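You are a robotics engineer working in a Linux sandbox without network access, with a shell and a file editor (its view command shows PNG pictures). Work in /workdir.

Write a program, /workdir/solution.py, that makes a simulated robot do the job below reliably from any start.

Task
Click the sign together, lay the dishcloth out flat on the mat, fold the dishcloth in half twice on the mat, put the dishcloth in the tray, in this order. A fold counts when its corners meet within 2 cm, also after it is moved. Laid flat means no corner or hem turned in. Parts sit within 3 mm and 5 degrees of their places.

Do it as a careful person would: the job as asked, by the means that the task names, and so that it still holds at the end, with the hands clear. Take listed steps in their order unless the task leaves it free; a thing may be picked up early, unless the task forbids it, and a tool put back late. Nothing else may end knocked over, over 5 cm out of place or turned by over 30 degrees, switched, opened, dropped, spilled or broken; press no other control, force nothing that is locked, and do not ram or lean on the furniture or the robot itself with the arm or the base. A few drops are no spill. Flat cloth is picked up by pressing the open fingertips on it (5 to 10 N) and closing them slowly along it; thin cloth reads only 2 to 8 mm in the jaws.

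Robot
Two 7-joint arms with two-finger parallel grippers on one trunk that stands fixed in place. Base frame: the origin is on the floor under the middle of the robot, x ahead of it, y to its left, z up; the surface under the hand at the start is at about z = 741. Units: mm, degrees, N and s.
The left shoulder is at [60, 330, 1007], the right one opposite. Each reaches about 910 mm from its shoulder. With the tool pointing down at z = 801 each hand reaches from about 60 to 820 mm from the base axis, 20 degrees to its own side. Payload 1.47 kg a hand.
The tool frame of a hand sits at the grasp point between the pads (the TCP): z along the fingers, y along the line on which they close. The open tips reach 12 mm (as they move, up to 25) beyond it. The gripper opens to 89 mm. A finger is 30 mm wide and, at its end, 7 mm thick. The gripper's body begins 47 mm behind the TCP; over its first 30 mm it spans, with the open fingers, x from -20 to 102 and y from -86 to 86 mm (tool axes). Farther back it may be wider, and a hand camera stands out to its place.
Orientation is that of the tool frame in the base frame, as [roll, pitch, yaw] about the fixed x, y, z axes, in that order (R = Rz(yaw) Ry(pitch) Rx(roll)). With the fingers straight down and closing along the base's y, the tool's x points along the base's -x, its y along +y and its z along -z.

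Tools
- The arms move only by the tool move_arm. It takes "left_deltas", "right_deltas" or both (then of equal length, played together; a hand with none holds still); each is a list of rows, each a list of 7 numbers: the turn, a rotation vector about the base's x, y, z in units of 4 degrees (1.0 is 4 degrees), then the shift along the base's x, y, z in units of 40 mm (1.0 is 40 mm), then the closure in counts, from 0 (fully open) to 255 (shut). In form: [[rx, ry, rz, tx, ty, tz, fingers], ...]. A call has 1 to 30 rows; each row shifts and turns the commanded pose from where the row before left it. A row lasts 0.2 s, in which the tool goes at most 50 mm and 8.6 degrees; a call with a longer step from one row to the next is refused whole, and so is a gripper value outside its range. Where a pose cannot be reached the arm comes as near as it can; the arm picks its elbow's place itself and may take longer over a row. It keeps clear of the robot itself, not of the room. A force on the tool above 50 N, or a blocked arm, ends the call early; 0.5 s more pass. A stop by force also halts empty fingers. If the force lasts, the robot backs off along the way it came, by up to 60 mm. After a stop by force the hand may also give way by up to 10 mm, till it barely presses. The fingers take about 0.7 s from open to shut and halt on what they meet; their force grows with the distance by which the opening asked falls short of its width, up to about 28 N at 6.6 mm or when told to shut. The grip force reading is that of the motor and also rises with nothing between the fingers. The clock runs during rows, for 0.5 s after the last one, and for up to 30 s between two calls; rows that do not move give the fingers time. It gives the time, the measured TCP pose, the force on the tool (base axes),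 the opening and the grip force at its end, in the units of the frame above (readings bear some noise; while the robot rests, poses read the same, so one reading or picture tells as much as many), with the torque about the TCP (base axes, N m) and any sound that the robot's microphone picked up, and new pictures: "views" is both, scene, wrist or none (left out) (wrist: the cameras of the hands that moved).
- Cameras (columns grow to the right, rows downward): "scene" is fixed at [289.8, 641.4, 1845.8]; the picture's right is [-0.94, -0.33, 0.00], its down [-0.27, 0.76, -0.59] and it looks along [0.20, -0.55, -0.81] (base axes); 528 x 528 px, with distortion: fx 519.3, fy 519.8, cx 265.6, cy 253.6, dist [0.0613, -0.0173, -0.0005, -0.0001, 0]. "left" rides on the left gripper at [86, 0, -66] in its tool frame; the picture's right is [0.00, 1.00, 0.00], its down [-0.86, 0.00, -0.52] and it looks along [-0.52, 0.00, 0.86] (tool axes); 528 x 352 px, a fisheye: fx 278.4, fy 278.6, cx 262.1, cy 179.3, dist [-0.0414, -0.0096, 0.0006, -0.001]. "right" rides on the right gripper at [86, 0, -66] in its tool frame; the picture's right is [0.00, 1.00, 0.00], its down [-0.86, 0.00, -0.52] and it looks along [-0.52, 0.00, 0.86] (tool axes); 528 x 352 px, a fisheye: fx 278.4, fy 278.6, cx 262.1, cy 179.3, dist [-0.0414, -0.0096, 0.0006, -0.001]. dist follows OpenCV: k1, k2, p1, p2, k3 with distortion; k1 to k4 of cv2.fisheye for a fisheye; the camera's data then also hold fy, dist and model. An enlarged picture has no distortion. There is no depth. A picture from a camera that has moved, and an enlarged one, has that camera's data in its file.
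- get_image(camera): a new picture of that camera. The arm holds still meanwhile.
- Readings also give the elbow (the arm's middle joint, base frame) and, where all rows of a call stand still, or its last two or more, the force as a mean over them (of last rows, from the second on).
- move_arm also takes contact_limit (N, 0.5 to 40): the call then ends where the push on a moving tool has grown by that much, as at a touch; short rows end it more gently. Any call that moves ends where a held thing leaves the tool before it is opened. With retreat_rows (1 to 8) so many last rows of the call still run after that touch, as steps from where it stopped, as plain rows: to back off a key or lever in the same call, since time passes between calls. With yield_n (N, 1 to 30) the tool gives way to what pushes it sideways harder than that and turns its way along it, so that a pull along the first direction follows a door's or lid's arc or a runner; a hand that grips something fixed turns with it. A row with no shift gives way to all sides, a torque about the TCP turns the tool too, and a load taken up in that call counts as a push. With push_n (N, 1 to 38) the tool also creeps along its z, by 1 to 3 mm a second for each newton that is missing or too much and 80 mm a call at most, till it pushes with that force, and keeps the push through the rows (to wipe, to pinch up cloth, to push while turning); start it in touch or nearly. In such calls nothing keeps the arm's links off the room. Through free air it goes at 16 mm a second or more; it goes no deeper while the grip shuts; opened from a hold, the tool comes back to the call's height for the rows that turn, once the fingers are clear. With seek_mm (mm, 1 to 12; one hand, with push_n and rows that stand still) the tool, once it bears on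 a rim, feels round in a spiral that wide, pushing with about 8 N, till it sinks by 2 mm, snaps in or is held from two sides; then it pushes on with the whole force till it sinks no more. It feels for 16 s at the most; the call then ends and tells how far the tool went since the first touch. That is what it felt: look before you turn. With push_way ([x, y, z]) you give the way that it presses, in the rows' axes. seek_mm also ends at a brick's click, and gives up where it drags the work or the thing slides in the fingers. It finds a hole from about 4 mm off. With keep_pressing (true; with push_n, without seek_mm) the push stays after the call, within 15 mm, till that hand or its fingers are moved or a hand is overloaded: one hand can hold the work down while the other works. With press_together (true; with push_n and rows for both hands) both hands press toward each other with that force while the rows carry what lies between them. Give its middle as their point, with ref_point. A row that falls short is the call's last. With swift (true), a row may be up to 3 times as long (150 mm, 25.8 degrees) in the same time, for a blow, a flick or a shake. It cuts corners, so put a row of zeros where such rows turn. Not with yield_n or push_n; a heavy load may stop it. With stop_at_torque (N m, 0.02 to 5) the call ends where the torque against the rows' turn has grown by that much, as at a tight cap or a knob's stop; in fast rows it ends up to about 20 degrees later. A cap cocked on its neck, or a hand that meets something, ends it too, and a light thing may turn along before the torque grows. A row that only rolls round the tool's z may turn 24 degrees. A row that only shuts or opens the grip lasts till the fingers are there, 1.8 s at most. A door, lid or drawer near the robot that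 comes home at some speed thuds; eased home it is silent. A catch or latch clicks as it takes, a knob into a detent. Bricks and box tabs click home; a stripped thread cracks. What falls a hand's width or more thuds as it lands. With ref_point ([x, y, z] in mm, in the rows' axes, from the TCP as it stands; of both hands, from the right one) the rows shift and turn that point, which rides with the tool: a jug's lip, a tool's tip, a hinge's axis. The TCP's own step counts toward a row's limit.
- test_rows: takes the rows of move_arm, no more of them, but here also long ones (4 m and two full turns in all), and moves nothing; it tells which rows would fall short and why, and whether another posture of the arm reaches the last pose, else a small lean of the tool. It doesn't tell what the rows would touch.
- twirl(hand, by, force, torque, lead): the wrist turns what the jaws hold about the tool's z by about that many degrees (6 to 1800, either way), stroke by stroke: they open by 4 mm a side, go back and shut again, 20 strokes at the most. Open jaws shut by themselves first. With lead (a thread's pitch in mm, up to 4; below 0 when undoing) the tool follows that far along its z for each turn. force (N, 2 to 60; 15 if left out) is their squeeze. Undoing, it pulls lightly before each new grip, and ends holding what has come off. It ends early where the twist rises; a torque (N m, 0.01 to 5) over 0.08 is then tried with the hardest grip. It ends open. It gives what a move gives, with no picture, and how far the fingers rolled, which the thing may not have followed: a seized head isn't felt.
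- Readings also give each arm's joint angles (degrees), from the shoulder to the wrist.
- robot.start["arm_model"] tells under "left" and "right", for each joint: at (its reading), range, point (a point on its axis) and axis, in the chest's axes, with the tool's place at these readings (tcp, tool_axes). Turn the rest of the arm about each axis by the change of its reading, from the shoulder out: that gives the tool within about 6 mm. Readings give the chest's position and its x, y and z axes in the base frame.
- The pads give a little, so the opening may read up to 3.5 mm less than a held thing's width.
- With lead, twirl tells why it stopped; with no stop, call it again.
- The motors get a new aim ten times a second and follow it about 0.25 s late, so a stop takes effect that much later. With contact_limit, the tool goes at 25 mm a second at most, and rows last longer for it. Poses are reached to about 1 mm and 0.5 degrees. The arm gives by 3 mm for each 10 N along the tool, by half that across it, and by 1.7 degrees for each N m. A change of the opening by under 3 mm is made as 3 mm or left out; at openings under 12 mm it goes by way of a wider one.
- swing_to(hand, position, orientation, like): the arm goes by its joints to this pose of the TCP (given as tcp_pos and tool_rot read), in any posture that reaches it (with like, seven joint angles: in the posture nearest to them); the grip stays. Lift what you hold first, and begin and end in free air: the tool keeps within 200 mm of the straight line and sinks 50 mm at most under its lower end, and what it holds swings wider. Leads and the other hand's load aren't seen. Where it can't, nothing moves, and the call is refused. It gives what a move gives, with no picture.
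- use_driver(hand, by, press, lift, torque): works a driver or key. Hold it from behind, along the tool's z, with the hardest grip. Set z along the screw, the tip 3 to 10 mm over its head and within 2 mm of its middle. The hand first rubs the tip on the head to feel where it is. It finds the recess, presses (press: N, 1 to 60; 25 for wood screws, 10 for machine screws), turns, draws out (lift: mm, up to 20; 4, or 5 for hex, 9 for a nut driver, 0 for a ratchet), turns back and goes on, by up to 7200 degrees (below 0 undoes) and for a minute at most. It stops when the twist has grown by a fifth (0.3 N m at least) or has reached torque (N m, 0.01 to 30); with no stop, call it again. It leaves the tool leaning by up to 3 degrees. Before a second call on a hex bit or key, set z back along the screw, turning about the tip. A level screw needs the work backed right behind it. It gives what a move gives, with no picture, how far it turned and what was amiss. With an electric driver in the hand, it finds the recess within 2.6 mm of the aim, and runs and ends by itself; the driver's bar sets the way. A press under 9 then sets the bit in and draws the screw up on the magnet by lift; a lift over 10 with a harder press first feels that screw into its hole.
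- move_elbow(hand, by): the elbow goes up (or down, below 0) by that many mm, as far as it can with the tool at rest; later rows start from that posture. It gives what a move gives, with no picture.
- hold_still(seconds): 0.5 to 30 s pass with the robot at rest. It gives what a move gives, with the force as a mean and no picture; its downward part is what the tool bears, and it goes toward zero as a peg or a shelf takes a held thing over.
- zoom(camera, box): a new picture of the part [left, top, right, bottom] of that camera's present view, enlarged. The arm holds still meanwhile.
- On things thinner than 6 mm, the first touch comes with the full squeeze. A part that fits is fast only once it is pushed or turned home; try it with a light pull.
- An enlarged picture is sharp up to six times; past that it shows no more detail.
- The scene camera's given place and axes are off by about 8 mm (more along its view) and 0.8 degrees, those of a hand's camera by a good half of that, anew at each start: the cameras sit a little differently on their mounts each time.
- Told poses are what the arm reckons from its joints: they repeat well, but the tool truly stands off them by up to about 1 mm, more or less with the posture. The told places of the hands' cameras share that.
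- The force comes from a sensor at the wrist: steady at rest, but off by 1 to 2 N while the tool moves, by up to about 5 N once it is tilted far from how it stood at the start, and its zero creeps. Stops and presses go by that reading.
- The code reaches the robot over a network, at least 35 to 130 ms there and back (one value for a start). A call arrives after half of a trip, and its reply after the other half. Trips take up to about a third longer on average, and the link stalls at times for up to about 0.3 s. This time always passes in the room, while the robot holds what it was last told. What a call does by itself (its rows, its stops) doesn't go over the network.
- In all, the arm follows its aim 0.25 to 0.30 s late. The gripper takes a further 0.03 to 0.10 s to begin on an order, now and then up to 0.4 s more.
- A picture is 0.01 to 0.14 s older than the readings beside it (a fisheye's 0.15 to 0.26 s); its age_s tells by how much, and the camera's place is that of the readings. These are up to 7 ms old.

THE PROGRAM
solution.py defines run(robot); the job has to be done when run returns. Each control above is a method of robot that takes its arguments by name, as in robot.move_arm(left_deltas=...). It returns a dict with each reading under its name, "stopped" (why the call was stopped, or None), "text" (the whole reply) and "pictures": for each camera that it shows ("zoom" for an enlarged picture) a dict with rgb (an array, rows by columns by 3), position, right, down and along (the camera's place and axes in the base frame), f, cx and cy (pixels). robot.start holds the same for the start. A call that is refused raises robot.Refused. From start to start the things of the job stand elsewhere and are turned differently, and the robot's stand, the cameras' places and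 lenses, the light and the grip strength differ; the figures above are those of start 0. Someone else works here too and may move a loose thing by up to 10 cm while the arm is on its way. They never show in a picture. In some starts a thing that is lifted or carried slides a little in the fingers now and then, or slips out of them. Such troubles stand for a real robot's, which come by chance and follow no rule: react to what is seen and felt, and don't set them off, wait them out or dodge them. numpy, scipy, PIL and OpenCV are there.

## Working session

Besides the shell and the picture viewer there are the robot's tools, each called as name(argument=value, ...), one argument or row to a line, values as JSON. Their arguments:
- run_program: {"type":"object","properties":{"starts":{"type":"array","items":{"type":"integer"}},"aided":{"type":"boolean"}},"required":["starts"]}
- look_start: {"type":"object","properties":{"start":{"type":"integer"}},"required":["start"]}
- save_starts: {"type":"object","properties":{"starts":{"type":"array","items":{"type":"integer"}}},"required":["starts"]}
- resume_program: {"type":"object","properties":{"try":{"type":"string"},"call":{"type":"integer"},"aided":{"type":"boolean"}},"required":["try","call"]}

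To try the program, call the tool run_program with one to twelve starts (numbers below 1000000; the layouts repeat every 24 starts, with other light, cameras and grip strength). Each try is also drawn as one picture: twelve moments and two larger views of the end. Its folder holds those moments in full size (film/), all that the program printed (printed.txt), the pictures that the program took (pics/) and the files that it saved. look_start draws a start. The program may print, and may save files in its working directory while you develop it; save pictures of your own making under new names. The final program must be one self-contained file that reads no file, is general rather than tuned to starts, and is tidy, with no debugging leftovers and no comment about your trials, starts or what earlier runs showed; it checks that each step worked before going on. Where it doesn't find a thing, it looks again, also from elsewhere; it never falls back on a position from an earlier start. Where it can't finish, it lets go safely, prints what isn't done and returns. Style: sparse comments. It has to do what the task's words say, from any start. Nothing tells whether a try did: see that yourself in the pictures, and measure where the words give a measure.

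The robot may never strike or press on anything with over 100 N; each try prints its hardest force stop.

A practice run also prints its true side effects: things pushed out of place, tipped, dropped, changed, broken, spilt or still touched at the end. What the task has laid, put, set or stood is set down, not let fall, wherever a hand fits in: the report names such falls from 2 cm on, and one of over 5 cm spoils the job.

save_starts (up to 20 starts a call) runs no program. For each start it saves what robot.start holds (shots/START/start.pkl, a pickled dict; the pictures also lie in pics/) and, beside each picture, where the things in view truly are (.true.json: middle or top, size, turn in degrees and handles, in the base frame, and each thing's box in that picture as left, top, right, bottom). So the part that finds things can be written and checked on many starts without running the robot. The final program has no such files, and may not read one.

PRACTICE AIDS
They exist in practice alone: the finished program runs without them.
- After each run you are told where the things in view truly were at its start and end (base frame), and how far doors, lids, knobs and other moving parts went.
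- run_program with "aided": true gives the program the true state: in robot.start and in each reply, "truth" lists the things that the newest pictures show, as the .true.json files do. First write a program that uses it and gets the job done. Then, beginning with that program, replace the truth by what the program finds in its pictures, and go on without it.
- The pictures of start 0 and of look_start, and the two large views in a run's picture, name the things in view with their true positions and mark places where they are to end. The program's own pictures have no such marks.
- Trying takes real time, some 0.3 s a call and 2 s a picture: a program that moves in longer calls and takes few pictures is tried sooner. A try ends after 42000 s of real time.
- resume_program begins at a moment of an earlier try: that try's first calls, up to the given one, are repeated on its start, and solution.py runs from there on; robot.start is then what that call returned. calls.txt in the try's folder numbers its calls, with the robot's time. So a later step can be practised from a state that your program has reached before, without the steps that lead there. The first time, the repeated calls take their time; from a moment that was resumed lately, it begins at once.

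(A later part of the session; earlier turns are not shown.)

```bash
cd /workdir && sed -n 520,1000p solution.py
```

```text
              block((-18, 18), (w - 1, w + 21), (t - 52, t - 33)), block((-19, 19), (max(w - 8, 2), w + 34), (t - 66, t - 50)),
              block((-20, 20), (max(w - 22, 0), w + 52), (t - 90, t - 62)))
    return [piece * (1, side, 1) for piece in pieces for side in (1, -1)]


PALM = [block((-52, 38), (-52, 52), (-260, -46)), block((30, 110), (-20, 20), (-125, -60))]


def placed(pieces, p, R):
    return [piece @ R.T + p for piece in pieces]


def stencil(view, pieces, margin=0.0):
    """The pixels that convex pieces cover, grown by a margin in pixels."""
    mask = np.zeros(view.rgb.shape[:2], np.uint8)
    for piece in pieces:
        ahead = piece[(piece - view.origin) @ view.axes[2] > 5]
        if len(ahead):
            hull = cv2.convexHull(np.clip(view.project(ahead) * 8, -30000, 30000).round().astype(np.int32))
            cv2.fillConvexPoly(mask, hull, 1, shift=3)
    return cv2.distanceTransform(1 - mask, cv2.DIST_L2, 3) <= margin


def own_hand(view, margin):
    return stencil(view, placed(fingers(view.width), view.p, view.R), margin)


def sample(image, pixels):
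    pixels = np.asarray(pixels, np.float32)
    flat = pixels.reshape(len(pixels), -1, 2)
    values = cv2.remap(image.astype(np.float32), flat, None, cv2.INTER_LINEAR, borderMode=cv2.BORDER_REPLICATE)
    return values.reshape(pixels.shape[:-1] + image.shape[2:])


def outline(view, pieces, screens, spacing):
    """Points on the outline of convex pieces that no screening box hides, and the outward normals in the picture."""
    flat = [view.project(piece).astype(np.float32) for piece in pieces]
    orders = [cv2.convexHull(corners, returnPoints=False)[:, 0] for corners in flat]
    points, normals = [], []
    for i, (piece, order) in enumerate(zip(pieces, orders)):
        for a, b in zip(order, np.roll(order, -1)):
            n = int(norm(piece[b] - piece[a]) / spacing + 0.6)
            along = flat[i][b] - flat[i][a]
            if n == 0 or norm(along) < 1.5:
                continue
            normal = unit([along[1], -along[0]])
            line = piece[a] + (piece[b] - piece[a]) * (ramp(n) - 0.5 / n)[:, None]
            for point, outside in zip(line, (view.project(line) + 2 * normal).tolist()):
                if all(j == i or cv2.pointPolygonTest(flat[j][orders[j]], outside, False) < 0 for j in range(len(pieces))):
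                    points.append(point)
                    normals.append(normal)
    points, normals = np.reshape(points, (-1, 3)), np.reshape(normals, (-1, 2))
    pixels = view.project(points)
    shown = ((pixels > 3) & (pixels < view.size - 4)).all(1)
    for box in screens:
        shown &= ~box.hides(view.origin, points, 1.5)
    return points[shown], normals[shown]


def edges(likeness, pixels, normals, reach):
    """Offset and height of the steepest fall in likeness along each normal; with several kinds of likeness any counts."""
    t = np.arange(-int(reach) - 4, int(reach) + 5)
    across = normals[:, None, None, ::-1] * (1, -1) * np.array([-2, 0, 2])[:, None]
    profile = sample(likeness, pixels[:, None, None] + normals[:, None, None] * t[:, None, None] + across).mean(2)
    fall = (profile[:, :-6] + 2 * profile[:, 1:-5] + 2 * profile[:, 2:-4]
            - 2 * profile[:, 4:-2] - 2 * profile[:, 5:-1] - profile[:, 6:]) / 5
    fall, t = fall if likeness.ndim == 2 else norm(np.maximum(fall, 0)), t[3:-3]
    best = 1 + (fall * (1 - 0.3 * (t / t[-1]) ** 2))[:, 1:-1].argmax(1)
    a, b, c = (fall[np.arange(len(best)), best + k] for k in (-1, 0, 1))
    return t[best] + np.clip((a - c) / (2 * np.minimum(a - 2 * b + c, -1e-6)), -1, 1), b


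def fit(sights, p, R, freedom, reaches=(6, 4, 2, 1, 0.7), slack=0.0, contrast=0.12, spacing=1.5):
    """Moves a model till its outline lies on the edges in the pictures.

    A sight is (view, likeness, screens, pieces); freedom is how far the model may be expected to shift and turn
    along its own axes, slack how far true edges may lie off it. Returns the pose and the share of the outline that an edge confirms.
    """
    freedom, state, support = np.array(freedom, float), np.zeros(6), 0.0

    def pose(v):
        return p + R @ (v[:3] * freedom[:3]), R @ Rotation.from_rotvec(v[3:] * freedom[3:], degrees=True).as_matrix()

    for reach in reaches:
        p1, R1 = pose(state)
        found, heights = [], []
        for view, likeness, screens, pieces in sights:
            points, normals = outline(view, placed(pieces, p1, R1), screens, spacing)
            if len(points):
                scale = view.focal[0] / norm(points - view.origin)
                offsets, height = edges(likeness, view.project(points), normals, max(2, (reach + slack) * scale.mean()))
                found.append((view, (points - p1) @ R1, view.project(points) + normals * offsets[:, None], normals / scale[:, None]))
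                heights.append(height)
        if sum(map(len, heights)) < 12:
            return p1, R1, 0.0
        heights = np.concatenate(heights)
        weights = np.clip(heights / contrast - 0.5, 0, 1)

        def misses(v):
            p2, R2 = pose(v)
            return np.concatenate([((view.project(local @ R2.T + p2) - target) * normal).sum(1) for view, local, target, normal in found])

        for _ in range(4):
            miss = misses(state)
            J = np.stack([(misses(state + 1e-3 * d) - miss) / 1e-3 for d in np.eye(6)], 1)
            weight = weights / (1 + (miss / (0.3 * reach + 2 * slack)) ** 2) ** 2 / (0.6 * reach) ** 2
            state = state - np.linalg.solve(J.T @ (J * weight[:, None]) + np.eye(6), J.T @ (weight * miss) + state)
        if reach >= 1:
            support = np.mean((np.abs(misses(state)) < reach + slack) & (heights > contrast))
    return *pose(state), support


# ---------------------------------------------------------------- the parts of the sign

def tint(weights):
    """A likeness made of weighted sums of the logarithms of red, green and blue."""
    return lambda view: np.log(cv2.GaussianBlur(view.rgb, (0, 0), 0.7) + 4) @ np.float32(weights)


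def gleam(view):
    """Steel differs from the ground in hue and is lighter than its own shadow; its highlights are cut off."""
    light = tint((0.4, 0.3, 0.3))(view)
    ground = np.log(cv2.medianBlur(np.uint8(view.rgb @ (0.4, 0.3, 0.3)), 151) + 4.0)
    return np.dstack([HUE(view), 0.95 * np.minimum(light - ground, 0.12)])


Grip = collections.namedtuple("Grip", "take hold width firm drawback back", defaults=[Z])
WARM, RED, YELLOW, DARK = map(tint, ((1, 0, -1), (1, -1, 0), (0, 1, -1), (1, 0, -1.7)))
SOOTY = tint(((1, 3.5), (0, -3.5), (-1.7, 0)))
HUE = tint(np.kron(((1.5, 0.75), (0, -1.5), (-1.5, 0.75)), (1, -1)))
ANY = tint(np.kron(((0.3, 1, 0.5), (0.3, 0, -1), (0.3, -1, 0.5)), (1, -1)))


class Part:
    """Its own x runs along it and its z points up in the finished sign; the origin is in the middle of its underside."""

    solid, handles, spins = [], [], (0, 180)
    travel, resists, takes, slack, leeway = 11, 6, 37, 0, (2.2, 2.5, 3, 6)
    shade, levels, core, lies, raised, facing = "black", (0.4,), 1, [(np.eye(3), 0)], 0, 0
    lettering = ()

    def __init__(self, p, R):
        self.holder, self.host, self.local = None, None, (np.array(p, float), R)
        self.confirmed, self.touches_cloth, self.fallen, self.fumbled, self.missed = False, False, False, 0, 0

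    @property
    def pose(self):
        carrier = self.holder or self.host
        return self.local if carrier is None else (carrier.p + carrier.R @ self.local[0], carrier.R @ self.local[1])

    def place(self, p, R, holder=None, host=None):
        self.holder, self.host = holder, host
        carrier = holder or host
        self.local = (p, R) if carrier is None else (carrier.R.T @ (p - carrier.p), carrier.R.T @ R)

    p = property(lambda self: self.pose[0])
    R = property(lambda self: self.pose[1])
    height = property(lambda self: max(piece[:, 2].max() for piece in self.solid))
    centre = property(lambda self: self.p + self.R[:, 2] * self.height / 2)
    crown = height
    upright = property(lambda self: self.R[2, 2] > 0.8)
    name = property(lambda self: type(self).__name__.lower())

    def stands_on(self, other):
        return self is other or (self.host is not None and self.host.stands_on(other))

    def sits_in(self, p, R):
        """Whether a push from above is all that it needs to take on this upright pose."""
        return (np.abs([*((self.p - p) @ R), np.degrees(np.arccos(min(1, self.R[2, 2])))]) < self.leeway).all()

    def pieces(self):
        return placed(self.solid, *self.pose)

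    def boxes(self):
        return boxed(self.solid, *self.pose)

    def balls(self):
        balls = np.vstack([balls_in(piece.min(0) - 1, piece.max(0) + 1, 6) for piece in self.solid])
        return np.c_[balls[:, :3] @ self.local[1].T + self.local[0], balls[:, 3]]

    def marrow(self):
        """Points well inside it, in its own frame and about its centre."""
        boxes = boxed(self.solid, -Z * self.height / 2, np.eye(3))
        return np.vstack([Box(box.centre, box.R, np.maximum(1.4 * box.half, 2 * box.half - 5)).lattice()[::5] for box in boxes])

    def look(self):
        """The pieces whose outline shows in a picture, and the likeness that shows it."""
        return self.solid, DARK

    def guesses(self):
        """The poses that a rough sighting leaves open."""
        return [(self.p + shift * np.cross(Z, self.R[:, 0]), self.R) for shift in (0, 5, -5)]

    def read(self, view):
        """The outline of a toppled part leaves open where its top is; the lettering settles that."""
        side = unit(view.origin - self.centre) @ self.R[:, 1]
        if self.lettering and self.R[2, 2] < 0.95 and abs(side) > 0.4:
            band = block(range(-18, 19), (np.sign(side) * self.solid[0][:, 1].max(),), self.lettering)
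            bands = np.array([band, band * (1, 1, -1) + Z * self.height])
            lettered, blank = sample(self.look()[1](view), view.project(bands @ self.R.T + self.p)).std(1)
            if lettered < blank:
                self.place(2 * self.centre - self.p, self.R @ turn(Y, 180))

    def rests(self, spot):
        """Poses in which it can be put aside."""
        return [(spot, turn(Z, yaw)) for yaw in range(0, 360, 30)]

    def shifts(self, spot):
        """Poses in which a toppled part lies with its top toward the robot, so that a hand can stand it up."""
        spins = [turn(Z, yaw - bearing(self.R[:, 2])) for yaw in range(135, 226, 15) if abs(self.R[2, 2]) < 0.5]
        return [(at(spot, self.centre[2] + 1) + spin @ (self.p - self.centre), spin @ self.R) for spin in spins]

    def stances(self):
        """The orientations that it may take on as the fingers close, each with its drawback."""
        return [(self.R, 0.0)]

    def leans(self):
        return range(-60, 61, 10)

    def grips(self):
        p, R = self.pose
        floor = min(piece[:, 2].min() for piece in self.pieces())
        grips = []
        for (middle, size, firm), (stance, drawback), axis in itertools.product(self.handles, self.stances(), range(3)):
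            width = size[axis]
            if abs(stance[2, axis]) > 0.75 or width > 80:
                continue
            for y, lean in itertools.product((stance[:, axis], -stance[:, axis]), self.leans()):
                z = turn(y, lean) @ unit(y * y[2] - Z)
                axes = np.stack([np.cross(y, z), y, z], 1)
                tips = p + stance @ middle + 10 * z
                lowest = tips[2] - 15 * abs(axes[2, 0]) - (width / 2 + 12) * abs(y[2])
                tcp = tips + Z * max(0, floor + 1.3 - lowest) - tip(width) * z
                reaching_under = self.name == "post" and not self.upright and abs(lean) > 40
                awkward = drawback + (width > 40) + 2 * (not firm) + (lean / 45) ** 2 * (self.name != "post") + 12 * reaching_under
                grips.append(Grip((R.T @ (tcp - p), R.T @ axes), (stance.T @ (tcp - p), stance.T @ axes),
                                  width, firm and width < 40, awkward, -z if reaching_under else Z))
        return grips


class Foot(Part):
    solid = [block((-55, 55), (-27.5, 27.5), (0, 14)), *(barrel([(4.4, 14), (4.4, 25)], x) for x in (-32, 32))]
    face = np.vstack([block((d - 55, 55 - d), (d - 27.5, 27.5 - d), (z,)) for d, z in ((0.25, 11.3), (0.9, 13), (3, 14))])

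    def look(self):
        return [self.face], WARM


class Post(Part):
    """Polished: only what faces up shows, for the rest mirrors the table."""

    solid = [barrel([(9, 0), (9, 60)]), barrel([(4.4, 60), (4.4, 68.5), (3, 71)])]
    handles = [((0, 0, 35), (18, 18, 71), True), ((0, 0, 14), (18, 18, 99), False), ((0, 0, 52), (18, 18, 99), False)]
    spins, shade, levels, core, lies = range(0, 360, 20), "steel", (0.8,), (0.85, 0.65, 1), [(turn(Y, 90), 0), (np.eye(3), 0.3)]
    slack, leeway = property(lambda self: 0 if self.upright else 0.6), (4, 4, 14, 6)

    def look(self):
        if self.upright:
            return self.solid, ANY
        up = self.R[2]
        side = unit(np.cross(up, Z))
        arc = [s * side * across + up * height for across, height in ((7.4, 3), (6.4, 6.4), (3.4, 8.3)) for s in (1, -1)]
        return [np.array([q * scale + Z * z for q in arc for z in ends]) for scale, ends in ((1, (0, 60)), (0.55, (60, 70.5)))], gleam

    def guesses(self):
        ways = [self.R] if self.upright else [self.R, self.R @ turn(Y, 180)]
        return [(self.centre - R[:, 2] * back, R) for R in ways for back in ((35.5,) if self.upright else (18, 27, 36, 45))]

    def rests(self, spot):
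        return [(spot + Z * 9 - heading(yaw) * 35, turn(Z, yaw) @ turn(Y, 90)) for yaw in range(0, 360, 30)]

    def stances(self):
        if self.upright:
            return [(self.R @ turn(Z, spin), 0.0) for spin in range(0, 90, 15)]
        lying = turn(Z, bearing(self.R[:, 2])) @ turn(Y, np.degrees(np.arccos(self.R[2, 2])))
        return [(lying @ turn(Z, spin), (spin / 9) ** 2) for spin in (-14, -7, 0, 7, 14)]

    def leans(self):
        return (-70, -55, 55, 70) if self.upright else (-58, -45, -35, -20, 0, 20, 35, 45, 58)


class Frame(Part):
    solid = [block((-46.7, 46.7), (-9.8, 9.8), (0, 17)), *(block((38 * s, 47 * s), (-4.4, 4.4), (17, 55.5)) for s in (1, -1))]
    handles = [((0, 0, 8.5), (94, 20, 17), True), *(((x, 0, 42), (9, 99, 99), False) for x in (42.5, -42.5))]
    crown, levels, lies = 17, (0.28, 0.6), [(np.eye(3), 0), (turn(X, 90), 0.15)]

    def look(self):
        return self.solid, DARK if self.holder or self.host or self.R[2, 2] > 0.9 else SOOTY


class Card(Part):
    solid, travel, resists, takes = [block((-42, 42), (-0.8, 0.8), (0, 60))], 39, 22, 10
    handles, lettering = [((0, 0, 49), (84, 2, 99), True)], range(5, 14)
    shade, levels, lies, raised, facing = "yellow", (0.3, 0.6, 0.9), [(np.eye(3), 0), (turn(X, 90), 0.15)], 8, 0.5
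    flat = property(lambda self: abs(self.R[2, 1]) > 0.99)
    in_block = property(lambda self: self.R[2, 2] > 0.98 and not (self.holder or self.host))

    def look(self):
        return [block((-42, 42), (-0.7, 0.7), (13 * self.in_block, 60))], YELLOW

    def rests(self, spot):
        return []

    def stances(self):
        if not self.in_block:
            return [(self.R, 0.0)]
        return [(turn(Z, bearing(self.R[:, 0])) @ turn(X, lean), (lean / 4) ** 2) for lean in (-6, -3, 0, 3, 6)]


class Clip(Part):
    solid, travel, resists, leeway = [block((-34.8, 34.8), (-5.9, 5.9), (0, 29.7))], 10, 9.5, (2.5, 4, 8, 10)
    handles, lettering = [((0, 0, 18), (70, 12, 99), True), ((0, 0, 15), (99, 99, 30), False)], range(21, 26)
    shade, levels, lies = "red", (0.5, 0.9), [(np.eye(3), 0), (turn(X, 90), 0.15)]

    def look(self):
        return self.solid, RED


def neighbours(rig, part):
    return [box for other in rig.parts if other is not part for box in other.boxes()] + rig.fixtures.get("block", []) + rig.fixtures["tray"]


def screens(rig, part):
    """What may stand between a camera and this part."""
    return neighbours(rig, part) + [box for hand in rig.hands for box in boxed(fingers(hand.width) + PALM, hand.p, hand.R)]


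def measure(rig, part, views, shift, twist, reaches=(8, 5, 3, 2, 1, 0.6), axes=np.eye(3)):
    """Fits the part and all on it to the pictures; it may shift and twist by about so much along the given axes."""
    (p, R), pivot, sights = part.pose, part.centre, []
    for member in (other for other in rig.parts if other.stands_on(part)):
        pieces, likeness = member.look()
        local = [(piece - pivot) @ axes for piece in placed(pieces, *member.pose)]
        sights += [(view, likeness(view), screens(rig, member), local) for view in views]
    p1, R1, support = fit(sights, pivot, axes, np.maximum([*shift, *twist], 0.01), reaches, part.slack)
    if support > 0.35:
        part.place(p1 + R1 @ axes.T @ (p - pivot), R1 @ axes.T @ R, part.holder, part.host)
    return support


def calibrate(hand, foot):
    """Finds how the camera really sits on the hand, from views of the foot's top."""
    eye, p, R = hand.eye, at(foot.p, TABLE), foot.R
    hand.other.park()
    spots = eye.vantages(p, hand.outward(p) + np.arange(-90, 91, 30), (15, 35, 55), (215, 260))
    chosen = sorted(spots, key=lambda spot: spot[3])[:1]
    for _ in range(min(6, len(spots) - 1)):
        chosen.append(max(spots, key=lambda spot: min(norm(turn_between(spot[1], other[1])) for other in chosen) - spot[3]))
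    seen = []
    for spot in sorted(chosen, key=lambda spot: spot[2][6]):
        hand.go(*spot[:3])
        view = eye.zoom(p, 165)
        p1, R1, support = fit([(view, WARM(view), screens(hand.rig, foot), [foot.face])], p, R,
                              (8, 8, 8, 2, 2, 3), (16, 12, 8, 5, 3, 2, 1, 0.6, 0.4), spacing=2)
        if support > 0.6:
            seen.append((view, view.project(foot.face @ R1.T + p1)))
    if len(seen) < 4:
        raise Failed("the foot is not where it was seen")

    def misses(v):
        face = foot.face @ (turn(Z, v[9]) @ R).T + p + v[6:9]
        return np.ravel([(view.mounted(v[:6]).project(face) - corners) * norm(p - view.origin) / view.focal[0]
                         for view, corners in seen])

    v = least_squares(lambda v: np.r_[misses(v) / 0.4, v[:3] / 4, v[3:6] / 0.4, v[8] / 0.5], np.zeros(10), loss="soft_l1").x
    if misses(v).std() > 0.8:
        raise Failed("the views of the foot do not agree")
    eye.mount, eye.landmark = v[:6], p + v[6:9]
    foot.place(at(eye.landmark, TABLE), turn(Z, v[9]) @ R)


# ---------------------------------------------------------------- finding things

# Ranges of log R/G, log B/G and log G, each less the table's own.
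SHADES = {
    "table": ((-0.09, 0.06), (-0.10, 0.20), (-1.2, 0.5)),
    "mat": ((0.04, 0.135), (-0.32, -0.19), (-0.3, 0.5)),
    "tray": ((-0.14, 0.15), (-0.45, -0.15), (0.42, 2)),
    "paper": ((0.11, 0.25), (-0.30, -0.12), (0.05, 2)),
    "black": ((0.08, 0.26), (-0.25, -0.09), (-1.5, -0.1)),
    "steel": ((0.09, 0.24), (-0.225, -0.08), (0.0, 2)),
    "grey": ((0.08, 0.26), (-0.25, -0.08), (-1.7, 0.5)),
    "red": ((0.62, 3), (-0.45, 0.05), (-1.5, 0.3)),
    "yellow": ((0.1, 0.55), (-3, -0.58), (-1, 2)),
    "brown": ((0.27, 0.62), (-0.95, -0.37), (-0.9, 0.6)),
    "cloth": ((0.145, 3), (-0.37, -0.19), (-1.3, 2)),
}
CELL = 2.0
KIT = ((Foot, 1), (Card, 1), (Clip, 1), (Frame, 1), (Post, 2))
OUTLOOKS = {"left": ((430, 400), (640, 420), (640, 140)), "right": ((640, -60), (640, -350), (440, -130))}


def shades(view):
    """The picture's colours less those of the table, which is the bluest large thing in it.

    Burnt-out white is taken for cloth next to red stripes, and for the tray or paper elsewhere.
    """
    rgb = cv2.GaussianBlur(view.rgb, (0, 0), 0.9)
    r, g, b = np.log(rgb + 4).transpose(2, 0, 1)
    colours = np.stack([r - g, b - g, g], -1)
    lit = colours[g > np.percentile(g, 90) - 1.3]
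    blueness = lit[:, 1] - lit[:, 0]
    mode = np.percentile(blueness, 96)
    for _ in range(3):
        mode = np.median(blueness[np.abs(blueness - mode) < 0.08])
    colours -= np.median(lit[np.abs(blueness - mode) < 0.08], 0)
    burnt = (rgb.max(-1) > 243) & (rgb.min(-1) > 180)
    striped = cv2.dilate(np.uint8(colours[..., 0] > 0.35), np.ones((31, 31)))[burnt]
    colours[burnt] = np.where(striped[:, None], (0.27, -0.27, 1), (0.13, -0.27, 1))
    return colours


def matches(colours, shade):
    low, high = np.transpose(SHADES[shade])
    return ((colours > low) & (colours < high)).all(-1)


def grown(mask, mm):
    """The mask grown by so many millimetres, or shrunk if below zero."""
    if mm < 0:
        return ~grown(~mask, -mm)
    return cv2.distanceTransform(np.uint8(~mask), cv2.DIST_L2, 5) <= mm / CELL


def largest(mask):
    _, labels, stats, _ = cv2.connectedComponentsWithStats(np.uint8(mask))
    return labels == 1 + stats[1:, 4].argmax() if len(stats) > 1 else mask


def footprint(pieces, half):
    mask = np.zeros((2 * half + 1, 2 * half + 1), np.uint8)
    for piece in pieces:
        cv2.fillConvexPoly(mask, cv2.convexHull(np.int32((piece[:, 1::-1] / CELL + half) * 16)), 1, shift=4)
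    return mask > 0


def share(layer, mask):
    """The mean of a layer under a mask, for each place of the mask."""
    return cv2.filter2D(layer, -1, np.float32(mask) / mask.sum(), borderType=cv2.BORDER_CONSTANT)


class Chart:
    """The table seen from above, put together from wide pictures."""

    def __init__(self, views, low=(130, -720), high=(1030, 800)):
        self.views = views
        self.grid = np.stack(np.meshgrid(*(np.arange(a, a + (b - a) // (4 * CELL) * 4 * CELL - 1, CELL) for a, b in zip(low[:2], high[:2])), indexing="ij"), -1)
        self.colours = [shades(view) for view in views]
        self.free = [~own_hand(view, 5 if view.mount.any() else 16) & (colours[..., 2] > -1.7)
                     for view, colours in zip(views, self.colours)]

    def cover(self, pieces, margin=5):
        """Leaves out whatever these pieces account for."""
        self.free = [free & ~stencil(view, pieces, margin) for view, free in zip(self.views, self.free)]

    def layer(self, shade, z):
        """For each cell at this height, how far the pictures show this shade there; steep views count most."""
        coarse = cv2.resize(self.grid, None, fx=0.25, fy=0.25)
        points = np.dstack([coarse, np.full(coarse.shape[:2], z)])
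        shown, seen = 0, 0.02
        for view, colours, free in zip(self.views, self.colours, self.free):
            pixels, weight = (cv2.resize(np.float32(values), self.grid.shape[1::-1])
                              for values in (view.project(points), unit(view.origin - points)[..., 2] ** 6))
            both = cv2.remap(np.float32(np.dstack([matches(colours, shade) & free, free])), pixels, None, cv2.INTER_LINEAR)
            shown, seen = shown + both[..., 0] * weight, seen + both[..., 1] * weight
        return shown / seen

    def best(self, score, yaws):
        """The best value, place and yaw of a map that is made for each yaw."""
        found = []
        for yaw in yaws:
            values = score(turn(Z, yaw))
            cell = np.unravel_index(values.argmax(), values.shape)
            found.append((values[cell], at(self.grid[cell], TABLE), yaw))
        return max(found, key=lambda way: way[0])

    def slab(self, evidence, size, yaws):
        piece = block((-size[0] / 2, size[0] / 2), (-size[1] / 2, size[1] / 2), (0,))

        def score(R):
            return share(evidence, footprint([piece @ R.T], int(norm(piece[0]) / CELL) + 2))
```

```bash
cd /workdir && cat src/i_fold.py src/j_main.py
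```

```text
# ---------------------------------------------------------------- folding

DOWN = [0, 0, -1]
END_BITE = 44


def ease(n):
    return (1 - cos(180 * ramp(n))) / 2


def strip_place(rig):
    """Place and direction for the first fold: in easy reach, pointing at the tray, and so far from it that a hand gets at its end."""
    first = rig.mat[0] + X * np.clip(CFG['px'] - rig.mat[0][0], -30, 30)
    yaw = np.clip(bearing(first - X * 22 - tray_goal(rig.tray, first)), 90 - CFG['al'], 90 + CFG['al'])
    places = first + np.outer(range(0, 91, 5), Y)
    shapes = rig.right.shape(places - heading(yaw) * 188 + Z * tip(52), np.tile(tool(yaw - 90), (len(places), 1, 1)), 52)
    return places[np.minimum(rig.clearance(shapes, floor=False), 12).argmax()], yaw


def tray_goal(tray, p):
    """The point on the tray's long axis, near its middle, that is best reached from p."""
    return tray.centre + tray.R[:, 0] * np.clip((p - tray.centre) @ tray.R[:, 0], -CFG['gx'], CFG['gx'])


def fold_track(p, R, middle, goal, way, twist, hang=151):
    """Lifts the cloth till it hangs and lays it down, dragging the hem at first so that it trails."""
    lay = polyline([(-hang - 30, hang), (-hang - 15, hang - 20), (60 - hang, hang - 50), (-3, 11), (-2, 10)], 16)
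    top = goal - way * (hang + 30)
    centres = ([(middle + Z * hang * t, 0) for t in (0, *ramp(12))]
               + [(middle + (top - middle) * t + Z * hang, t) for t in (*ease(14), 1, 1, 1)]
               + [(goal + way * d + Z * z, 1) for d, z in (*lay, (0, 7))])
    return [(centre + turn(Z, twist * t) @ (p - middle), turn(Z, twist * t) @ R) for centre, t in centres]


def bear_on(hands, push):
    """Presses the open fingertips down and rolls each tool till both its fingers bear alike."""
    idle = [(hand.force, hand.torque) for hand in hands]
    tools = [hand.aim_R for hand in hands]
    for rows in (8, 5, 5, 5, 5):
        together(hands, [[(None, R, None)] * rows for R in tools], push_n=push, push_way=DOWN)
        axes, levers = [np.cross(R[:, 1], Z) for R in tools], []
        for hand, (force, torque), axis in zip(hands, idle, axes):
            load = hand.force - force
            levers.append((1000 * (hand.torque - torque) @ axis - tip(hand.opening) * load @ hand.R[:, 1]) / max(load[2], 3))
        dbg2('level', np.round(levers))  #dbg
        if np.abs(levers).max() < 4:
            break
        tools = [turn(axis, np.clip(lever, -35, 35) * push / 260) @ R for axis, lever, R in zip(axes, levers, tools)]


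def pinch(hands, opening):
    together(hands, [[(None, None, None)] * 3] * len(hands))
    bear_on(hands, 8)
    closing = [(None, None, opening * (1 - t)) for t in ramp(10)] + [(None, None, 0)] * 2
    together(hands, [closing] * len(hands), push_n=8, push_way=DOWN)
    dbg2('pinch', [float(hand.width) for hand in hands])  #dbg
    if min(hand.width for hand in hands) < 1.2:
        together(hands, [[(hand.aim_p + Z * 6, None, w) for w in (20, 40, 50, 50)] for hand in hands])
        rise(hands)
        raise Failed("the cloth was not pinched")


def fold_lengthwise(rig, cloth, place, yaw):
    """Pinches both ends of the middle line, lifts the cloth till it hangs double and lays it down toward the robot."""
    ends = (cloth.corners[1] + cloth.corners[2]) / 2, (cloth.corners[0] + cloth.corners[3]) / 2
    middle, along = (ends[0] + ends[1]) / 2, unit(ends[0] - ends[1])
    way, choices = heading(yaw + 90), []
    for hand, end in zip(rig.hands, ends):
        p = end - along * hand.sign * 22 + Z * tip(50)
        tracks = [fold_track(p, tool(bearing(along) + spin), middle, place + way * 70, way, yaw - bearing(along)) for spin in (0, 180)]
        choices.append(stances(hand, tracks, 50, marks=12))
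    pair = best_pair(*choices)
    hands = approach(pair, 50)
    pinch(hands, 50)
    together(hands, [[(p, R, None) for p, R in stance.track[1:]] for stance in pair])
    dbg2('held', [float(h.width) for h in hands])  #dbg
    together(hands, [[(hand.aim_p + way * w / 2, None, w) for w in (10, 20, 30, 40, 50, 50)] for hand in hands])
    rise(hands)


def scoop(stance, outward, bite, thickness):
    """Takes all layers at an edge: one finger holds them down while the other, bearing on the mat, sweeps them up."""
    hand, opening, R, axis = stance.hand, bite + 8, stance.track[0][1], np.cross(outward, Z)
    roll, push = np.degrees(thickness / (opening + 7)), 11
    approach([stance], opening)
    hand.play(hand.line(R=turn(axis, -roll) @ R) + [(None, None, None)] * 3)
    force, torque = hand.force, hand.torque
    for _ in range(5):
        together([hand], [[(None, turn(axis, -roll) @ R, None)] * 6], push_n=push)
        load = hand.force - force
        miss = 0.08 * (opening + 7) - (1000 * (hand.torque - torque) @ axis - tip(opening) * load @ outward) / max(load[2], 3)
        dbg2('miss %.1f roll %.2f' % (miss, roll), hand.p, load)  #dbg
        if abs(miss) < 4:
            break
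        roll += np.clip(miss, -20, 20) * push / 220
    start = hand.aim_p
    sweep = [(start - outward * opening / 2 * t, turn(axis, -roll - 2.2 * t) @ R, opening * (1 - t)) for t in ramp(10)]
    together([hand], [sweep + [(None, None, 0)] * 6], push_n=push)
    low = hand.aim_p
    w = float(hand.width)  #dbg
    together([hand], [hand.line(low + Z * 30 - outward * 3, R, step=8) + [(None, None, None)] * 2])
    dbg('scoop', w, float(hand.width))  #dbg
    if not 2.65 < hand.width < 20:
        together([hand], [hand.line(low + Z * 10, step=8) + [(low + Z * 10 + outward * w / 2, None, w) for w in range(14, 85, 14)]])
        rise([hand])
        raise Failed("not all layers of the cloth were taken")


def flip_track(p, R, along, goal, pull):
    """Draws the scooped end back and carries it over; there one finger stays put while the end unrolls, then brushes over it."""
    lifted = p + along * (END_BITE / 2 + 7) + Z * 30
    begin = lifted - along * (pull + min(21, 3 * pull))
    end = goal - along * (END_BITE + CFG['d1']) + Z * (16 + tip(0))
    drag = [lifted + (begin - lifted) * t for t in ease(8)]
    arc = [begin + (end - begin) * s + Z * 120 * sin(180 * t) for s, t in zip(ease(28), ramp(28))]
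    release = [end + along * w / 2 for w in (12, 20, 30, 40, 50, 60, 70, 70)]
    brush = [end + along * (35 + d) - Z * z for d, z in polyline([(0, 0), (10, 16 - CFG['zb']), (42, 16 - CFG['zb']), (54, 0)], 9)]
    return [(q, R) for q in (p, *drag, *arc, *release, *brush)]


def far_end(hand, place):
    """The strip's left end, which the camera of the lifting hand sees near the given place."""
    stub = Cloth(bare_chart(hand.rig, [hand.eye.wide()], place[1] - 110), (110, 141))
    dbg('far', hand.side, round(float(stub.match), 2), stub.yaw, fmt(stub.end(1) - place))  #dbg
    return stub.end(1) if stub.match > 0.6 and norm(stub.end(1) - place) < 30 else place


def fold_across(rig, strip):
    """Scoops up the right end, draws the strip onto the mat and turns that end over onto the other; returns where the cloth then lies."""
    along, across, end = strip.R[:, 0], strip.R[:, 1], strip.end(1)
    p = strip.end(-1) + along * (END_BITE / 2 - 4) + Z * (tip(END_BITE + 8) + 2)
    pull = np.clip((end - rig.mat[0]) @ along - 205, 0, 70)
    end = end - along * pull
    tracks = [flip_track(p, tool(bearing(along) + spin), along, end, pull) for spin in (90, -90)]
    stance = easiest([stance for hand in rig.hands for stance in stances(hand, tracks, END_BITE + 8, marks=16)])
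    hand = stance.hand
    scoop(stance, -along, END_BITE, 2.2)
    overrun = 8 * (hand.width < 4.55)  # a thin pleat unrolls farther than a thick one
    together([hand], [[(p, R, None) for p, R in stance.track[1:23]]])
    QUIETLY(laid, rig, 'top %.0f' % pull, np.cross(Z, along), along)  #dbg
    shift = along * ((far_end(hand, end) - end) @ along - overrun) + across * (0.14 * pull - CFG['sh'])
    openings = [None] * 14 + [12, 20, 30, 40, 50, 60] + [70] * 20
    rows = [(p + shift * min(1, i / 8), R, w) for i, ((p, R), w) in enumerate(zip(stance.track[23:], openings))]
    for phase in (rows[:14], rows[14:22], rows[22:]):
        together([hand], [phase])
        QUIETLY(laid, rig, {id(rows[0]): 'down', id(rows[14]): 'open'}.get(id(phase[0]), 'brushed'), np.cross(Z, along), along)  #dbg
    rise([hand])
    return end + shift - along * 100


def pat(rig, quarter, local, push):
    """Presses the shut fingertips on a place of the folded cloth, which flattens its bends there."""
    p = quarter.point(local) + Z * (tip(0) + 22)
    tracks = [[(p - Z * down, tool(quarter.yaw + spin)) for down in (0, 18)] for spin in (90, -90)]
    hands = approach([easiest([stance for hand in rig.hands for stance in stances(hand, tracks, 0, marks=2)])], 0)
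    together(hands, [hands[0].line(p - Z * 12, step=3)])
    together(hands, [[(None, None, None)] * 12], push_n=push, push_way=DOWN)
    rise(hands)


def smooth(rig, quarter):
    """Flattens the corners, which the grip has left bent, and the spine, where the next grip goes."""
    pat(rig, quarter, quarter.corner((1, -1)) + (-14, 14), CFG['pn'])
    pat(rig, quarter, (quarter.edge(0, -1, CFG['so'], 25) + 7, CFG['so']), CFG['iron'])


# ---------------------------------------------------------------- putting the cloth away

def see_tray(rig):
    """Places the tray afresh and returns a chart of it."""
    rig.left.park()
    tray = rig.tray
    views = [view for d in (-70, 70) for view in look_down(rig.right, at(tray.centre, TABLE) + tray.R[:, 0] * d)]
    views = views or look_down(rig.right, at(tray.centre, TABLE) + (-60, 90, 0))
    if not views:
        raise Failed("no camera can be brought over the tray")
    find_tray(rig, Chart(views))
    return Chart(views, rig.tray.centre - (210, 130, 0), rig.tray.centre + (210, 130, 0))


def ways_over(tray, p, outward):
    """Tracks that draw the cloth by its spine over the tray's rim and lay it on the floor behind.

    On the way the fingers point ahead, which leaves the top layer slack, so that the rim does not shift it.
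    """
    across = tray.R[:, 1]
    goal = tray_goal(tray, p)
    ahead, length = unit(at(goal - p, 0)), norm(at(goal - p, 0))
    rim = length - 137 / abs(ahead @ across)
    way = polyline([(0, 30), (max(5, rim - 130), 35), (max(10, rim - 50), CFG['H']), (rim + CFG['Hs'], CFG['H']), (length + CFG['dx'], 24)], CFG['v'])
    for spin, lean in itertools.product((90, -90), (36, 28, 20, 12)):
        R, axis, twist = tool(bearing(outward) + spin), np.cross(Z, ahead), wrap(bearing(ahead) - bearing(outward))
        track = []
        leans = np.r_[CFG['ln'] * np.minimum(1, np.arange(1, len(way) - 1) / 7), CFG['ln'] + (lean - CFG['ln']) * ramp(14)]
        for i, ((s, z), leaning) in enumerate(zip([*way, *way[-1:].repeat(12, 0)], leans)):
            now = turn(axis, leaning) @ turn(Z, twist * min(1, (i + 1) / 10)) @ R
            track.append((at(p, MAT) + ahead * s + Z * z - now[:, 2] * tip(0), now))
        parted = track[-1][0] + turn(axis, lean) @ -ahead * 14
        leaving = [(parted + ahead * 35 * t + Z * 60 * t * t, now) for t in ramp(8)]
        yield [(p, R), *track, *leaving], (45 - lean) / 3


def put_away(rig, quarter, bite):
    """Scoops up the spine, which lies toward the tray, and draws the cloth in."""
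    hand, outward = rig.right, -quarter.R[:, 0]
    p = quarter.point((quarter.edge(0, -1, CFG['so'], 25), CFG['so'])) - outward * (bite / 2 - 4) + Z * (tip(bite + 8) + 2)
    tracks, drawbacks = zip(*ways_over(rig.tray, p - outward * (bite / 2 + 7) + Z * 30, outward))
    stance = easiest(stances(hand, [[(p, track[0][1]), *track] for track in tracks], 34, np.array(drawbacks), 24))
    dbg2('way', stance.cost.round(1), stance.track[-1][1][:, 2], 'heading %.0f' % bearing(stance.track[-9][0] - p))  #dbg
    scoop(stance, outward, bite, 3.4)
    rows = [(p, R, None) for p, R in stance.track[2:]]
    laid(rig, 's', np.cross(outward, Z), -outward)  #dbg
    together([hand], [rows[:-8]])
    QUIETLY(laid, rig, 'c', np.cross(outward, Z), -outward)  #dbg
    up = hand.aim_R[:, 1] * np.sign(hand.aim_R[2, 1])
    together([hand], [[(hand.aim_p + up * (w - 6) / 2, None, w) for w in (14, 22, 34, 34)] + rows[-8:]])
    rise([hand])
    hand.move(at(rig.tray.centre, 960), tool(bearing(hand.aim_R[:, 0])))


# ---------------------------------------------------------------- the job

def persist(rig, step, *arguments):
    """Runs a step, which begins by looking, until it has worked."""
    for attempt in range(3):
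        try:
            return step(rig, attempt, *arguments)
        except Failed as why:
            print(f"Trying again: {why}.")
            back_off(rig)
    raise Hopeless("it failed three times")


def first_fold(rig, attempt):
    cloth = lay_out(rig, rig.mat[0] + Y * (0 if attempt else 350))
    rig.left_to_do.pop("laying the cloth out", None)
    with contextlib.suppress(Failed):
        see_tray(rig)
    place, yaw = strip_place(rig)
    dbg('place', fmt(place - rig.mat[0]), round(yaw)); ORDER[:] = [ORDER[i] for i in (1, 2, 3, 0)]  #dbg
    fold_lengthwise(rig, cloth, place, yaw)
    return place


def second_fold(rig, attempt, place):
    strip = see_cloth(rig, place, HALF)
    report(rig, strip, 'strip')  #dbg
    if not strip.is_neat(0.88 - 0.03 * attempt):
        raise Failed("the first fold is not neat")
    return fold_across(rig, strip)


def into_tray(rig, attempt, place):
    see_tray(rig)
    quarter = see_cloth(rig, place, QUARTER)
    report(rig, quarter, 'quarter'); rig.right.eye.zoom(quarter.p, 260)  #dbg
    if not quarter.is_neat(0.88 - 0.03 * attempt):
        raise Failed("the second fold is not neat")
    smooth(rig, quarter)
    quarter = see_cloth(rig, place, QUARTER)
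    report(rig, quarter, 'quarter')  #dbg
    rig.left_to_do.pop("folding the cloth", None)
    put_away(rig, quarter, CFG['bite'] + 3 * attempt)


def check_tray(rig, attempt):
    laid = Cloth(see_tray(rig), QUARTER)
    report(rig, laid, 'tray'); rig.right.eye.zoom(laid.p, 300)  #dbg
    if laid.match < 0.7:
        raise Hopeless("the cloth does not lie folded in the tray")


def withdraw(rig):
    """Sets down whatever is still held and takes the hands away."""
    for hand in rig.hands:
        with contextlib.suppress(Failed):
            if hand.held:
                put_aside(hand)
    for hand in rig.hands * 2:
        with contextlib.suppress(Failed):
            back_off(rig)
            hand.park()


def do_sign(rig):
    build_sign(rig)
    rig.left_to_do.pop("clicking the sign together")


def do_cloth(rig):
    place = persist(rig, first_fold)
    place = persist(rig, second_fold, place)
    persist(rig, into_tray, place)
    persist(rig, check_tray)
    rig.left_to_do.pop("putting the cloth in the tray")


def run(robot):
    rig = Rig(robot)
    rig.left_to_do = dict.fromkeys(("clicking the sign together", "laying the cloth out", "folding the cloth", "putting the cloth in the tray"))
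    try:
        survey(rig)
        do_sign(rig)
        keep(rig); sign_report(rig)  #dbg
        do_cloth(rig)
    except (Failed, Hopeless) as why:
        print(f"Stopped: {why}.")
    withdraw(rig)
    print(f"Not done: {'; '.join(rig.left_to_do)}." if rig.left_to_do else "Done.")
```

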